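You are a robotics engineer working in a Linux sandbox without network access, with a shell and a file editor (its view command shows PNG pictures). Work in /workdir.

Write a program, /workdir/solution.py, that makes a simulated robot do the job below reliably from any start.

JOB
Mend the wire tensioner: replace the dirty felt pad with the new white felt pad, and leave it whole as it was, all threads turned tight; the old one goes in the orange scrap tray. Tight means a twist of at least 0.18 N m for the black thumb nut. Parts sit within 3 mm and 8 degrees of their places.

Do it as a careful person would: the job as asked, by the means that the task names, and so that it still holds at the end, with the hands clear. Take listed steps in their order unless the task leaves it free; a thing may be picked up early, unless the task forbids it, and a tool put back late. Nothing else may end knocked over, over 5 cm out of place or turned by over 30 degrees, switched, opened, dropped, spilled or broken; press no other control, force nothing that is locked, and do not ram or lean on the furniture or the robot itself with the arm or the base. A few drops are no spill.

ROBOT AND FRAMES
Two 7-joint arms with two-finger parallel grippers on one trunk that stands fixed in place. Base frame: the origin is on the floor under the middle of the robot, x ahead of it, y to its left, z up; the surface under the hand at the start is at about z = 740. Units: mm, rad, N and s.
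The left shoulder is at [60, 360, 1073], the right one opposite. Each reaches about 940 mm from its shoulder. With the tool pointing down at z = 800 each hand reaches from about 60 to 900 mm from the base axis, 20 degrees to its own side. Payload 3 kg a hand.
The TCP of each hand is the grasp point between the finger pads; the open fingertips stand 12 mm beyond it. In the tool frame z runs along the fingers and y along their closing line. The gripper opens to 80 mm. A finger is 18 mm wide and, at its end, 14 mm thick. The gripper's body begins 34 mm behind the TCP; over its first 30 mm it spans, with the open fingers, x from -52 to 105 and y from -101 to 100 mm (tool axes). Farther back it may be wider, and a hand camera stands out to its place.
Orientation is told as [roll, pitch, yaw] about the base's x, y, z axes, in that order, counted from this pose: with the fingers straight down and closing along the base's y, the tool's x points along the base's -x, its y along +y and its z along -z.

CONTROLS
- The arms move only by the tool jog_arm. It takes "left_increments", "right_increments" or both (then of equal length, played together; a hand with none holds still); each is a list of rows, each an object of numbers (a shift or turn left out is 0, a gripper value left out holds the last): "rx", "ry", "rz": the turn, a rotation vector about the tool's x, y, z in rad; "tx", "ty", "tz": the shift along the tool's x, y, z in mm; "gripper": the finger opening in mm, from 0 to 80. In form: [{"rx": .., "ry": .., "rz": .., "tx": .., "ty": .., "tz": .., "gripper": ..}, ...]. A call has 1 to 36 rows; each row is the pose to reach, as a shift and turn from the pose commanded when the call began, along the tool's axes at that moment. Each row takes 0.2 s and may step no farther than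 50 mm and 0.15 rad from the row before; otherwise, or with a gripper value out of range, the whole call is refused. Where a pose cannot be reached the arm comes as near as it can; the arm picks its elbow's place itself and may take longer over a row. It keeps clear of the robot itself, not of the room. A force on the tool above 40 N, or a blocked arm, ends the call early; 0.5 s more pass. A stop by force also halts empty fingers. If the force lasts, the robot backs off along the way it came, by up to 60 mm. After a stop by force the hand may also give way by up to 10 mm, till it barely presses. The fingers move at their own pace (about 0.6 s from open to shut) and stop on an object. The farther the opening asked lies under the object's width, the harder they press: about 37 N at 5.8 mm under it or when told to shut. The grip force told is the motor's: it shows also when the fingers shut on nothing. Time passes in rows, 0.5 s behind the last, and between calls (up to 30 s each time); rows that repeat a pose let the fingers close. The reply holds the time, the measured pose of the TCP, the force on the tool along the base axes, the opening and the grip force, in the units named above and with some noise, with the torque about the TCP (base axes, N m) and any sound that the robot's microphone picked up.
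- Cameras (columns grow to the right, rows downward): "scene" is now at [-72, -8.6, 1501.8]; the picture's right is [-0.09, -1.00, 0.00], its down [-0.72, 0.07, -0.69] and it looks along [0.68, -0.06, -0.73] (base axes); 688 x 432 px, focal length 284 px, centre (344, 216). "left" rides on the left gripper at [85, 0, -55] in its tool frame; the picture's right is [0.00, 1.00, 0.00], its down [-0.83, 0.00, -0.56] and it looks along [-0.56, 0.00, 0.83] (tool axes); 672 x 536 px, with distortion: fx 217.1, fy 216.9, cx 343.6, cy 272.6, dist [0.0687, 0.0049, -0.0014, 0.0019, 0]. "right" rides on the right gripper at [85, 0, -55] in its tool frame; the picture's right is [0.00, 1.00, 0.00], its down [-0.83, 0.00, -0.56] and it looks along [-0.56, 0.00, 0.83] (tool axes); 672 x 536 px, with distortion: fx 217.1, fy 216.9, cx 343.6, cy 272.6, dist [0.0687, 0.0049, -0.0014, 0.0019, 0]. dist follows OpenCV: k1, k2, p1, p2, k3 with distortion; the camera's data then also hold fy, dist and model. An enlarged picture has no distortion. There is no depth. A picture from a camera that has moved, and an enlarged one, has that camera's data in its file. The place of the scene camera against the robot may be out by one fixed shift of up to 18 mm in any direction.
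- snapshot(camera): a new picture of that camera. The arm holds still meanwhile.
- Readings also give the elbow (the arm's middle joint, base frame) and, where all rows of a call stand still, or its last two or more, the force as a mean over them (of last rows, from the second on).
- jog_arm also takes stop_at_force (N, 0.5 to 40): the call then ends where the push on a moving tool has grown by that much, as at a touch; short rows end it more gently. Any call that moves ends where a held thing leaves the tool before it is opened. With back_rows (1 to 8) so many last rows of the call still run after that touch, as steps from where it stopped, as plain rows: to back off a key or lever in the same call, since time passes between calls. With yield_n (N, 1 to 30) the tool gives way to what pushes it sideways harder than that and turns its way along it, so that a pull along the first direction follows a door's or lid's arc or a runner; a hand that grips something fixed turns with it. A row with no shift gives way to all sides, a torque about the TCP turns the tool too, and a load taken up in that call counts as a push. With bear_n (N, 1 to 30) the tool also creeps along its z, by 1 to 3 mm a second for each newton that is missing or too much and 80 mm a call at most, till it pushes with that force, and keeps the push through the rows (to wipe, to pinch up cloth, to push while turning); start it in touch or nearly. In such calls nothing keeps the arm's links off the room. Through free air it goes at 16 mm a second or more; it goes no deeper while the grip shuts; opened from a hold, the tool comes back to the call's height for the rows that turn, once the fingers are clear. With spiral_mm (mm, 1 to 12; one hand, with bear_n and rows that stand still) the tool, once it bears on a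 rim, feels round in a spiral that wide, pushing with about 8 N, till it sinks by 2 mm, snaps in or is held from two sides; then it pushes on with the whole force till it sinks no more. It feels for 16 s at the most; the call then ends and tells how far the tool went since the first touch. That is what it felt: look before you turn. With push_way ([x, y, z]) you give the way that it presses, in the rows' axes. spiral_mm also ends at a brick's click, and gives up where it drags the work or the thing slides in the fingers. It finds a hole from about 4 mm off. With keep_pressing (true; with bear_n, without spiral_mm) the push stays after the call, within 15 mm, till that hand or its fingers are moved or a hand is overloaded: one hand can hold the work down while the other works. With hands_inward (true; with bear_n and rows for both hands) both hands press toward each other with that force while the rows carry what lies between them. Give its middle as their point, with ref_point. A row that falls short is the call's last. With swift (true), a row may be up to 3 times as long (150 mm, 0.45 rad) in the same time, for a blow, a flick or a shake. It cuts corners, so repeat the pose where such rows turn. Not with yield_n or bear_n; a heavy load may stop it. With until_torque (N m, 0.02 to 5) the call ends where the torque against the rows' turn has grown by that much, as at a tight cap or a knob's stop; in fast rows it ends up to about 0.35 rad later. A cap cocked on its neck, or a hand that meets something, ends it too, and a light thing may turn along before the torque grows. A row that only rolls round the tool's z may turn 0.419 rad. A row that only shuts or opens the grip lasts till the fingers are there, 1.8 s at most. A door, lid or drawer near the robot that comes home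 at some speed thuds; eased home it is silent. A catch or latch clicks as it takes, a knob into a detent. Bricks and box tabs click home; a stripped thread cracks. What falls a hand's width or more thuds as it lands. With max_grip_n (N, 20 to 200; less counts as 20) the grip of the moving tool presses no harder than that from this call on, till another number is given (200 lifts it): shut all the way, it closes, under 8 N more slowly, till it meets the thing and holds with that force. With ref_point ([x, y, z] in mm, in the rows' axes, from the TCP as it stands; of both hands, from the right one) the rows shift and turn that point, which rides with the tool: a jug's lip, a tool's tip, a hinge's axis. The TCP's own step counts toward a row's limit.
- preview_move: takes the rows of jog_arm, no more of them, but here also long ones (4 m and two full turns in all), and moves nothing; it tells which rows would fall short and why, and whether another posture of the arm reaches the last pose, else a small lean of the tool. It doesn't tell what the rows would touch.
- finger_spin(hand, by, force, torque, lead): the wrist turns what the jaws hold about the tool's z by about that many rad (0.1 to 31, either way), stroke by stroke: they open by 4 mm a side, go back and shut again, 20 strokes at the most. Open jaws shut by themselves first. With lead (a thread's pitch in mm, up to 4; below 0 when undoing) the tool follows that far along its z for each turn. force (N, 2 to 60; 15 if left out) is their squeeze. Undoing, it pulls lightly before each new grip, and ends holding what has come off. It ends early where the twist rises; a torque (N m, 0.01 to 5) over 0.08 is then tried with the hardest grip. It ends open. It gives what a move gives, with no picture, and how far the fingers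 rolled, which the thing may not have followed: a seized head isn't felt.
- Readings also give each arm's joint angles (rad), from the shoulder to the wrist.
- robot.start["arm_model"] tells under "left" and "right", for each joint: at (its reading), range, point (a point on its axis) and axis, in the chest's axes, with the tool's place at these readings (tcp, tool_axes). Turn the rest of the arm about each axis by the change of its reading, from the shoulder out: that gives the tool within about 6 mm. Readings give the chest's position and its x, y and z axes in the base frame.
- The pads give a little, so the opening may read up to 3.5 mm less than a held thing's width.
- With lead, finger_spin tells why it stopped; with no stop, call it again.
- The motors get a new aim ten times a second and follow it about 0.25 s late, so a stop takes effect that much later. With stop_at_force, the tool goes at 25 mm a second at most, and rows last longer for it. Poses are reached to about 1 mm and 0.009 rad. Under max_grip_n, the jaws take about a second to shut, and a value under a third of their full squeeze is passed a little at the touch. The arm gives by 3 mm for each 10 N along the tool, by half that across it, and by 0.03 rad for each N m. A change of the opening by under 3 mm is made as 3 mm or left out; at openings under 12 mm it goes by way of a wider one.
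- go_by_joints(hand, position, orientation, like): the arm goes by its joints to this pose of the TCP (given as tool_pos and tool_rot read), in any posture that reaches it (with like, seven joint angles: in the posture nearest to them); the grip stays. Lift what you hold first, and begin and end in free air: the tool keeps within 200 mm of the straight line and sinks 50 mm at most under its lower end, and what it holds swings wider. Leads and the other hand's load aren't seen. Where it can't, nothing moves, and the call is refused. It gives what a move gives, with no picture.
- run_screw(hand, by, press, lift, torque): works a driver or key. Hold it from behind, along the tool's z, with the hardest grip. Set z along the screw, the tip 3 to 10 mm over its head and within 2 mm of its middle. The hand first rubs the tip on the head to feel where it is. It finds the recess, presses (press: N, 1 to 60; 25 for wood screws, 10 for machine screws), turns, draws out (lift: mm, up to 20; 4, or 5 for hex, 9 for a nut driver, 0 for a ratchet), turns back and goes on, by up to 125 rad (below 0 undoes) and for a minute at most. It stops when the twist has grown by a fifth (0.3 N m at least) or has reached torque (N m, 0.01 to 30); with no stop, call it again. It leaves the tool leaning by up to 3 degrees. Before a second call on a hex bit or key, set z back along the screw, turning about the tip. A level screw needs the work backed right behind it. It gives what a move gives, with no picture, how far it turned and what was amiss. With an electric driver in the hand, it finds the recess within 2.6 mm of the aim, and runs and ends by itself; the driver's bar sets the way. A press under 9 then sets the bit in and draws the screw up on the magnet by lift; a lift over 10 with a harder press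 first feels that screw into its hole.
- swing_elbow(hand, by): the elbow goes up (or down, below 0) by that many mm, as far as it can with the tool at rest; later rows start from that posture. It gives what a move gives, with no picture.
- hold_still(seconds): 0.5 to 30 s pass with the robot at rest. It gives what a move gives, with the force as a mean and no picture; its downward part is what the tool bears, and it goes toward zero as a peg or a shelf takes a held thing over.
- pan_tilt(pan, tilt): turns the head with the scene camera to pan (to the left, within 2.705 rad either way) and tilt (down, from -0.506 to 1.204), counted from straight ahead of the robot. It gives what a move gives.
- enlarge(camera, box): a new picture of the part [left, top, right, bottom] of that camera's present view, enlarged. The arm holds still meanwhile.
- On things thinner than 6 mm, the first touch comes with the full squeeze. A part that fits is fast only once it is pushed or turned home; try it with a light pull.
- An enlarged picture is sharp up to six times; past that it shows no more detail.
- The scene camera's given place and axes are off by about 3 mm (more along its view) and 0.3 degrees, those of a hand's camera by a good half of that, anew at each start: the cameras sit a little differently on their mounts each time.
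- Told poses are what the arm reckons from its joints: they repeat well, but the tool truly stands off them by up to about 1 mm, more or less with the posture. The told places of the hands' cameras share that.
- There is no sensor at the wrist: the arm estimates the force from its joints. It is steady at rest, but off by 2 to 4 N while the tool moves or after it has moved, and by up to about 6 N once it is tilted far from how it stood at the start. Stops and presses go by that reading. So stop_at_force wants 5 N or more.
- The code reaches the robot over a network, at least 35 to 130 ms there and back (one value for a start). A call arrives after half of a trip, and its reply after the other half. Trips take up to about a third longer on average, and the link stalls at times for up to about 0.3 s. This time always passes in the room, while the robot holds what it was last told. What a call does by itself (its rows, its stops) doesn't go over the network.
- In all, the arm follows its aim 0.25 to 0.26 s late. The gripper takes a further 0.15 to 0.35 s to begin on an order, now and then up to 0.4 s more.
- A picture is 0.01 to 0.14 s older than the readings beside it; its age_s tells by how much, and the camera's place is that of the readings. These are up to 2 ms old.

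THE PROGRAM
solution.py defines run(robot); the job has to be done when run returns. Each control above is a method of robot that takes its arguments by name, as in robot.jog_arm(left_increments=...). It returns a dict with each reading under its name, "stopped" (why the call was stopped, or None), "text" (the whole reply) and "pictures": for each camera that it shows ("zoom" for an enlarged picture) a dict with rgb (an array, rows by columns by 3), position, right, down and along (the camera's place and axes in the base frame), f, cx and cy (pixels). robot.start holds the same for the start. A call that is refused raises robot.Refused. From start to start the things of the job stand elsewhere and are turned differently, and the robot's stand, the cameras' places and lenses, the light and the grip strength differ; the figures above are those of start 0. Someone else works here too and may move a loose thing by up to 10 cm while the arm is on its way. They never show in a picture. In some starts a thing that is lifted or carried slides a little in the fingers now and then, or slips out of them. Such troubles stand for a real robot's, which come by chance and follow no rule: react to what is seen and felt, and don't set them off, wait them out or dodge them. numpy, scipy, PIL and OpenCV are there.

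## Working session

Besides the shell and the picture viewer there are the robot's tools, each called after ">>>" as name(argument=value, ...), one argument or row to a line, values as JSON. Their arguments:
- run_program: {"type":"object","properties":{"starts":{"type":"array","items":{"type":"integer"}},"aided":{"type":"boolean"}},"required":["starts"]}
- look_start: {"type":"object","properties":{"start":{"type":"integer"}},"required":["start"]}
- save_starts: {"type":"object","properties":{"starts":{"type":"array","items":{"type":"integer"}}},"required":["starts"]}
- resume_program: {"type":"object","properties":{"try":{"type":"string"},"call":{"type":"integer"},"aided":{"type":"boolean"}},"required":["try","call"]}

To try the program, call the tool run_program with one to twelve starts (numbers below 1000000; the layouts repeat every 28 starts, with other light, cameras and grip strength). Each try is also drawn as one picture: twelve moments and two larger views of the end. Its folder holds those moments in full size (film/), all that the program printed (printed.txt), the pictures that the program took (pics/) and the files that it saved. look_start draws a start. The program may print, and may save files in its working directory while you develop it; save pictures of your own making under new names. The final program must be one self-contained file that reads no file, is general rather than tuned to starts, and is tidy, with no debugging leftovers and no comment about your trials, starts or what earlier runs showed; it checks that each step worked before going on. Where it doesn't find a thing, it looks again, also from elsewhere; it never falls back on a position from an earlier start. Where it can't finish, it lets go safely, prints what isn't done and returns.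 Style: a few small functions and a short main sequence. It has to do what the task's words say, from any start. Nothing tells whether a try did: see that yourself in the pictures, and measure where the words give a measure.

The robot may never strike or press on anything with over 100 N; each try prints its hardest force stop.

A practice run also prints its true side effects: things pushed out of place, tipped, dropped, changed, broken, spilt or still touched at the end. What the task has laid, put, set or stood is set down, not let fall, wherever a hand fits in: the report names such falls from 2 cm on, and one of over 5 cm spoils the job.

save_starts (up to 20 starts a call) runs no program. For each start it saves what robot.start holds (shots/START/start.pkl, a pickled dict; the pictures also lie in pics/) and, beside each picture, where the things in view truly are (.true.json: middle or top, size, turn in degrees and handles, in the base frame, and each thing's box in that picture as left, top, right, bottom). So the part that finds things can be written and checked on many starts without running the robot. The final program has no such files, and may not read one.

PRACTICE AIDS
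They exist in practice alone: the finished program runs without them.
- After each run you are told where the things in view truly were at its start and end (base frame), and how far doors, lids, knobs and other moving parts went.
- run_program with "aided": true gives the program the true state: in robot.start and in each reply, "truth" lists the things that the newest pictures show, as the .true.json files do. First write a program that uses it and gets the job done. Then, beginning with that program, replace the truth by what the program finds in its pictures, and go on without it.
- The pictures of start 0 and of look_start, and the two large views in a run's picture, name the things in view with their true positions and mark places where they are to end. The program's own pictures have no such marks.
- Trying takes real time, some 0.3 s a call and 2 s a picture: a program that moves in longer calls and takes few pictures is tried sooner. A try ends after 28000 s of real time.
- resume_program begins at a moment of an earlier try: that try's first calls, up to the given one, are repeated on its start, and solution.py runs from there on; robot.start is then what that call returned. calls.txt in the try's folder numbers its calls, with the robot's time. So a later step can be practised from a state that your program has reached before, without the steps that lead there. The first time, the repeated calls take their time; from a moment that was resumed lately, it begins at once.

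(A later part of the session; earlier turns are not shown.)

```bash
cd /workdir; sed -n 800,1100p core.py; cat dev.py; cat show.py
```

```text
        viewpoints = self.survey(hand)
        while hand.held and len(self.spots) or next(viewpoints, None):
            spots, points, self.spots = self.spots, self.obstacles(part), []
            reach = np.linalg.norm((spots - hand.arm["point"][0])[:, :2], axis=1)
            cost = np.linalg.norm(spots - self.post, axis=1) + 0.3 * np.abs(reach - 480) + 1000 * (reach > 720)
            for spot in spots[np.argsort(cost)]:
                if clearance(points, spot + UP * GRIP_HEIGHT, pointing_down(0.0, pitch), 80) > 20:
                    self.spots = spots[np.linalg.norm(spots - spot, axis=1) > 60]
                    return spot
        raise Trouble("there is no free place on the bench")


# ---------------------------------------------------------------- handling the parts

def take_hold(bench, hand, part, pose, height=GRIP_HEIGHT):
    """Lower the open fingers round the part that the hand hovers over, look once more and grip it."""
    hand.open(opening_for(part))
    hand.align(flat(*pose.foot[:2], hand.aim[2]), 1.0)
    if not hand.lower(pose.foot[2] + height, 5.0):
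        raise Trouble(f"the fingers met something beside the {part.name}")
    solids = [cylinder(POST, seat_of(POST, bench.post))] * (part in bench.stack)
    view = hand.zoom(middle_of(part, pose), part.radius + 8)
    pose = measure_part(view, part, pose, (2, 2, 0.3), solids=solids)
    if pose is None:
        raise Trouble(f"the {part.name} is not between the fingers")
    if np.linalg.norm((pose.foot - hand.pos)[:2]) > 0.8:
        hand.align(pose.foot + UP * height, 0.8)
    hand.grip(part)
    hand.carry(pose)


def set_down(bench, hand, spot, yaw=0.0, pitch=0.0):
    """Stand the held part on a spot, by feel, and let go."""
    part = hand.held
    hand.travel(flat(*spot[:2], CARRY_HEIGHT), yaw, pitch)
    pose = hand.carried()
    lowest = max(FINGERTIP - 4, 3 - 105 * np.sin(pitch) - 34 * np.cos(pitch))
    hang = max(hand.pos[2] - rim(pose.foot, part.radius, pose.axis)[:, 2].min(), GRIP_HEIGHT, lowest)
    if hand.lower(spot[2] + hang + 12, 5.0):
        hand.lower(spot[2] + lowest, 0.8, 5.0)
    if hand.pos[2] > spot[2] + hang + 9:
        raise Trouble(f"something lies where the {part.name} is to go")
    bench.places[part] = Pose(flat(*hand.carried().foot[:2], spot[2]), UP)
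    hand.open(2 * part.radius + 10)
    hand.rise(hand.pos[2] + 25)


def stand_up(bench, hand, part, pose):
    """Take a part that leans, lies on its side or is hemmed in with a pitched hand, and stand it in the open."""
    points, options = bench.obstacles(part), []
    for yaw in hand.yaws:
        forward, askew, up = pose.axis @ turned(yaw)
        lean = (np.arctan2(forward, up) + 2) % (2 * np.pi) - 2
        for pitch in np.radians(np.arange(-20, 41, 10)):
            back = turned(yaw, pitch) @ UP
            tcp = middle_of(part, pose) + 8 * back
            room = clearance(points, tcp + 4 * UP, pointing_down(yaw, pitch), 2 * part.radius + 10)
            release = np.clip(pitch - lean, np.radians(-35), np.radians(40))
            cost = (np.linalg.norm(hand.beyond_reach(tcp + 200 * back)) - min(room, 5) + 30 * askew ** 2
                    + 10 * (pitch - lean - release) ** 2 + abs(pitch) + abs(release) + abs(yaw) / 2)
            options.append((cost, yaw, pitch, release, tcp))
    _, yaw, pitch, release, tcp = min(options, key=lambda option: option[0])
    spot = bench.free_spot(hand, part, release)
    hand.open(2 * part.radius + 10)
    hand.travel(flat(*tcp[:2], CARRY_HEIGHT), yaw, pitch)
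    hand.lower(tcp[2], 3.0)
    if hand.pos[2] > tcp[2] + 6:
        raise Trouble(f"the fingers do not get to the {part.name}")
    hand.grip(part)
    hand.carry(pose)
    set_down(bench, hand, spot, 0.0, release)


def make_ready(bench, hand, part, pose):
    """Stand a found part up if it can't be taken straight from above; returns its pose after that."""
    for _ in range(3):
        if part in bench.stack or upright(pose) and bench.way_in(hand, pose.foot, part, part)[1]:
            return pose
        stand_up(bench, hand, part, pose)
        pose = bench.find(hand, part)
    raise Trouble(f"the {part.name} does not stand up")


def unscrew(hand):
    """Turn the held nut till it comes off the post."""
    hand.held = None
    for _ in range(5):
        if "come off" in hand.spin(-20.0, force=30):
            hand.held = NUT
            hand.carry(Pose(hand.pos - UP * (GRIP_HEIGHT + 1), UP))
            return
    raise Trouble("the thumb nut does not come off")


def fetch(bench, hand, part, pose):
    """Pick up the part that the hand hovers over, from the bench or off the post."""
    on_post = part in bench.stack
    screwed = on_post and part is NUT
    take_hold(bench, hand, part, make_ready(bench, hand, part, pose), GRIP_HEIGHT - 2 * screwed)
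    if screwed:
        unscrew(hand)
    if on_post:
        bench.stack.remove(part)
        hand.go(flat(*hand.aim[:2], bench.post[2] + POST_TIP + GRIP_HEIGHT + 8), step=4.0)
    hand.rise()


def slide_on(bench, hand, depth):
    """Lower the held part over the post till its foot is that high over the bench."""
    part = hand.held
    bench.locate_post(hand)
    if not upright(hand.carried(), 5):
        raise Trouble(f"the {part.name} has tilted in the fingers")
    offset = hand.pos - hand.carried().foot
    hand.align(bench.post + UP * (POST_TIP + 3) + offset, 0.4)
    home = bench.post[2] + depth + offset[2]
    if hand.lower(max(home, bench.post[2] + POST_TIP - 5 + offset[2]) - 1, 1.0, 5.0):
        hand.lower(home - 4, 2.0)
    if hand.pos[2] > home + 1.2:
        hand.rebase(hand.jog([{}] * 3, bear_n=8, spiral_mm=3))
        hand.check_hold()
    if hand.pos[2] > home + 4:
        raise Trouble(f"the {part.name} does not go over the post")
    bench.places[part] = hand.carried()


def check_seated(bench, hand, part, tolerance):
    """Let go of a part on the post and see that it is down on its seat; returns its pose."""
    hand.open(opening_for(part))
    pose = bench.find_on_post(hand, part)
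    if pose is None or pose.foot[2] > bench.post[2] + part.seat + tolerance:
        raise Trouble(f"the {part.name} is not on its seat")
    return pose


def let_go(bench, hand):
    """After a mishap, note where a part was lost or stand a held one on the bench, and lift the hand clear."""
    if hand.lost:
        bench.places[hand.lost], hand.lost = Pose(flat(*hand.pos[:2], BENCH), UP), None
    if hand.held:
        hand.rise()
        set_down(bench, hand, bench.free_spot(hand, hand.held))
    hand.open(max(hand.gap, 44))
    hand.rise()


# ---------------------------------------------------------------- the steps of the job

def locate(bench, hand, _):
    """Calibrate the hand's camera and find the post with it."""
    next(bench.survey(hand))
    hand.calibrate()
    bench.locate_post(hand)


def take_off(bench, hand, part):
    """Take the uppermost part off the post and stand it on the bench."""
    spot = bench.free_spot(hand, part)
    pose = bench.find(hand, part)
    if part in bench.stack:
        fetch(bench, hand, part, pose)
        set_down(bench, hand, spot)
        pose = bench.find(hand, part)
    make_ready(bench, hand, part, pose)
    if part in bench.stack:
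        raise Trouble(f"the {part.name} is still on the post")


def scrap(bench, hand, part):
    """Take the uppermost part off the post and lay it in the scrap tray."""
    pose = bench.find(hand, part)
    if not bench.in_tray(pose):
        fetch(bench, hand, part, pose)
        spot = bench.locate_tray(hand)
        set_down(bench, hand, spot, bench.way_in(hand, spot, part, part)[0])
        pose = bench.find(hand, part)
    bench.locate_tray(hand)
    if not bench.in_tray(pose):
        raise Trouble(f"the {part.name} does not lie in the tray")


def put_on(bench, hand, part):
    """Fetch a part and lay it on its seat on the post."""
    pose = bench.find(hand, part)
    if part not in bench.stack:
        fetch(bench, hand, part, pose)
        slide_on(bench, hand, part.seat)
    check_seated(bench, hand, part, 1.5)


def screw_on(bench, hand, part):
    """Fetch the nut, run it down the post and turn it tight."""
    pose = bench.find(hand, part)
    if part in bench.stack:
        take_hold(bench, hand, part, pose, GRIP_HEIGHT - 2)
    else:
        fetch(bench, hand, part, pose)
        slide_on(bench, hand, POST_TIP - 2.3)
    hand.held = None
    for _ in range(4):
        if "twist" in hand.spin(20.0, force=25, torque=0.12):
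            break
    take_hold(bench, hand, part, check_seated(bench, hand, part, 2.5), GRIP_HEIGHT - 4)
    hand.held = None
    if not any("twist" in hand.spin(1.5, force=60, torque=TIGHT * factor) for factor in (1.45, 1.25, 1.1)):
        raise Trouble("the thumb nut is not tight")
    check_seated(bench, hand, part, 2.5)


def clear(bench, hand, _):
    """Take the empty hand away from the work."""
    if hand.held:
        let_go(bench, hand)
    hand.travel(flat(*REST[hand.side]))


def describe(step, part):
    return f"{step.__name__.replace('_', ' ')} the {part.name}"


def attempt(step, bench, hand, part):
    """Carry a step out, starting it afresh when it goes wrong; returns whether it worked."""
    for tries in range(TRIES):
        try:
            if tries:
                let_go(bench, hand)
            step(bench, hand, part)
            return True
        except (Trouble, hand.robot.Refused) as trouble:
            print(f"While trying to {describe(step, part)}: {trouble}")
    return False


def run(robot):
    bench, left, right = Bench(), Hand(robot, "left"), Hand(robot, "right")
    steps = [(clear, right, POST), (locate, left, POST),
             (take_off, left, NUT), (take_off, left, BUSH), (take_off, left, BRASS_DISC), (clear, left, POST),
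             (locate, right, POST), (scrap, right, OLD_PAD), (clear, right, POST),
             (put_on, left, NEW_PAD), (put_on, left, BRASS_DISC), (put_on, left, BUSH), (screw_on, left, NUT),
             (clear, left, POST)]
    for number, (step, hand, part) in enumerate(steps):
        if not attempt(step, bench, hand, part):
            attempt(clear, bench, hand, POST)
            print("Not done:", "; ".join(describe(step, part) for step, _, part in steps[number:]))
            return
    print("The tensioner is mended.")


# ---------------------------------------------------------------- development logging
import pickle as _pk, sys as _sys, re as _re, traceback as _tb
_LOG = []
_N = [0]
_LAST = {}
_TXT = []
def _log(*a): _TXT.append(' '.join(map(str, a)))
import builtins as _b
def print(*a, **k):
    _log('>>', *a); _b.print(f'[#{_N[0]}]', *a, **k)
class _Spy:
    def __init__(s, r):
        _LAST.update(r.start); s._r = r; s.start = r.start; s.Refused = r.Refused
    def __getattr__(s, name):
        f = getattr(s._r, name)
        def call(**k):
            _N[0] += 1
            out = f(**k)
            if 'time_s' in out: _LAST.update(out)
            rep = dict(_LAST, stopped=None); rep.update(out)
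            rep['pictures'] = out.get('pictures')
            side = k.get('hand') or k.get('camera') or ('left' if 'left_increments' in k else 'right')
            extra = [l for l in rep['text'].split('\n') if not _re.match(r'(right_|left_|chest|head|time_s|left joints|right joints|stopped|[\d.]+ times)', l)]
            opts = {a: b for a, b in k.items() if not a.endswith('increments') and a not in ('hand', 'camera', 'box')}
            fr = _sys._getframe(1); names = []
            while fr and fr.f_code.co_name not in ('run', '_core_run', 'attempt'):
                if fr.f_code.co_name not in ('jog', 'move', '<genexpr>'): names.append(fr.f_code.co_name)
                fr = fr.f_back
            if name in ('snapshot', 'enlarge'): extra = ''
            _log(f"  #{_N[0]} {rep['time_s']} {name[:4]} {'<'.join(names[:4])} {side[0]} {rep[side+'_tool_pos']} y{rep[side+'_tool_rot'][2]} gap {rep[side+'_finger_gap']} g{rep[side+'_grip_force']} E{[int(v) for v in rep[side+'_elbow']]} {opts or ''} {('STOP ' + _re.sub(r'stopped in row|the commanded.*', '', rep['stopped'])[:70]) if rep['stopped'] else ''} {extra or ''}")
            if rep.get('pictures'):
                _LOG.append(dict(n=_N[0], side=side, who=names, pic=next(iter(rep['pictures'].values())), pos=rep[side+'_tool_pos'], rot=rep[side+'_tool_rot'], gap=rep[side+'_finger_gap'], truth=rep.get('truth')))
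            return out
        return call
def _truth(name):
    for t in (_LOG[-1]['truth'] or []) if _LOG else []:
        if t['name'] == name and 'centre' in t: return f"TRUE {t['centre']} tilt {t['tilt']} z{t['foot_top_z']}"
    return ''
_fit, _mp, _mpost, _view = fit_edges, measure_part, measure_post, Hand.view
_SH = [0, 0]
def fit_edges(*a, **k):
    pose, share = _fit(*a, **k); _SH[1] = _SH[0]; _SH[0] = (pose, share); return pose, share
def measure_part(view, part, guess, *a, **k):
    r = _mp(view, part, guess, *a, **k); pose, share = _SH[0]
    _log(f"     part {part.name} {'ok' if r else 'NO'} {np.round(pose.foot,2)} d{np.round(pose.foot-guess.foot,2)} tilt {np.degrees(np.arccos(np.clip(pose.axis[2],-1,1))):.1f} share {share:.2f} col {colour_share(view,part,pose):.2f}", _truth(part.name))
    if _LOG: _LOG[-1].setdefault('fits', []).append((part.name, pose.foot, pose.axis, share, bool(r), k.get('squash', np.eye(3))))
    return r
def measure_post(view, stack, guess, *a, **k):
    r = _mpost(view, stack, guess, *a, **k); pose, share = _SH[0]
    _log(f"     post n{len(stack)} {'ok' if r is not None else 'NO'} {np.round(pose.foot,2)} d{np.round(pose.foot-guess,2)} share {share:.2f} " + (f"stack {np.round(_SH[1][0].foot-pose.foot,2)} {_SH[1][1]:.2f}" if r is not None else ''), _truth('pink wear disc'))
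    if _LOG: _LOG[-1].setdefault('fits', []).append(('post', pose.foot, [p.name for p in stack], share, r is not None))
    return r
_sp = search_part
def search_part(views, part, place):
    global fit_edges
    got = []; keep = fit_edges
    def fe(*a, **k):
        r = _fit(*a, **k); got.append(r); return r
    fit_edges = fe
    try: r = _sp(views, part, place)
    finally: fit_edges = keep
    pose, share = max(got, key=lambda f: f[1]); pose = r or pose
    _log(f"     srch {part.name} {'ok' if r else 'NO'} mid {np.round(middle_of(part,pose),1)} axis {np.round(pose.axis,2)} tilt {np.degrees(np.arccos(np.clip(pose.axis[2],-1,1))):.1f} share {share:.2f} {[round(float(f[1]),2) for f in got]}", _truth(part.name))
    for d in _LOG[-2:]: d.setdefault('fits', []).append((part.name, pose.foot, pose.axis, share, bool(r), np.eye(3))); d['place'] = place
    return r
def _view2(self, picture):
    if _LOG: _LOG[-1].update(mount=self.mount, bench=self.bench_colour, held=self.held and self.held.name)
    return _view(self, picture)
Hand.view = _view2
_core_run = run
def run(robot):
    try:
        _core_run(_Spy(robot))
    except Exception:
        _tb.print_exc(file=_sys.stdout)
    open('log.txt', 'w').write('\n'.join(_TXT) + '\n')
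    for d in _LOG:
        d['pic'] = dict(d['pic'], rgb=cv2.imencode('.jpg', np.ascontiguousarray(d['pic']['rgb']), [cv2.IMWRITE_JPEG_QUALITY, 97, cv2.IMWRITE_JPEG_SAMPLING_FACTOR, cv2.IMWRITE_JPEG_SAMPLING_FACTOR_444])[1])
    _pk.dump(_LOG, open('log.pkl', 'wb'))
import sys, pickle, cv2, numpy as np, importlib
import core
from core import *
PARTS={p.name:p for p in (WEAR_DISC,OLD_PAD,NEW_PAD,BRASS_DISC,BUSH,NUT,POST)}
class FakeHand(Hand):
    def __init__(s,d):
        s.pos=np.array(d['pos'],float); s.axes=Rotation.from_euler('xyz',d['rot']).as_matrix()@pointing_down(0)
        s.gap=d['gap']; s.mount=d['mount']; s.bench_colour=d['bench']; s.held=None
def load(run):
    import glob
    L=pickle.load(open(glob.glob(f'runs/{run}*/log.pkl')[0],'rb'))
    return {d['n']:d for d in L}
def view_of(d):
    pic=dict(d['pic'],rgb=cv2.imdecode(d['pic']['rgb'],1))
    h=FakeHand(d); return h.view(pic),h
def draw(d,fits=True,extra=()):
    v,h=view_of(d); im=np.ascontiguousarray(v.rgb.astype(np.uint8))
    items=list(extra)
    for f in d.get('fits',[]) if fits else []:
        if f[0]=='post':
            for n in f[2]+['post']: items.append((PARTS[n],seat_of(PARTS[n],f[1]),(0,255,255),np.eye(3)))
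        else: items.append((PARTS[f[0]],Pose(f[1],f[2]),(0,255,0) if f[4] else (255,0,0),f[5] if len(f)>5 else np.eye(3)))
    for part,pose,c,S in items:
        for p in v.project(outline(part,pose,v,(),S)[0]): cv2.circle(im,tuple(np.round(p).astype(int)),1,c,-1)
    cv2.putText(im,f"{d['n']} {d['who'][1]}",(4,16),0,0.6,(255,0,255),2)
    return im
def sheet(ims,cols=3,w=520,out='pics/m.png'):
    ims=[cv2.resize(i,(w,int(w*0.8)),interpolation=cv2.INTER_AREA) for i in ims]
    cols=min(cols,len(ims))
    ims+= [np.zeros_like(ims[0])]*(-len(ims)%cols)
    cv2.imwrite(out,np.vstack([np.hstack(ims[i:i+cols]) for i in range(0,len(ims),cols)])[...,::-1])
if __name__=='__main__':
    ims=[];fits=True
    for a in sys.argv[1:]:
        if a=='-n': fits=False
        elif '_' in a: L=load(a)
        else: ims.append(draw(L[int(a)],fits))
    sheet(ims,3 if len(ims)!=4 else 2, 520 if len(ims)>4 or len(ims)==3 else 672)
```

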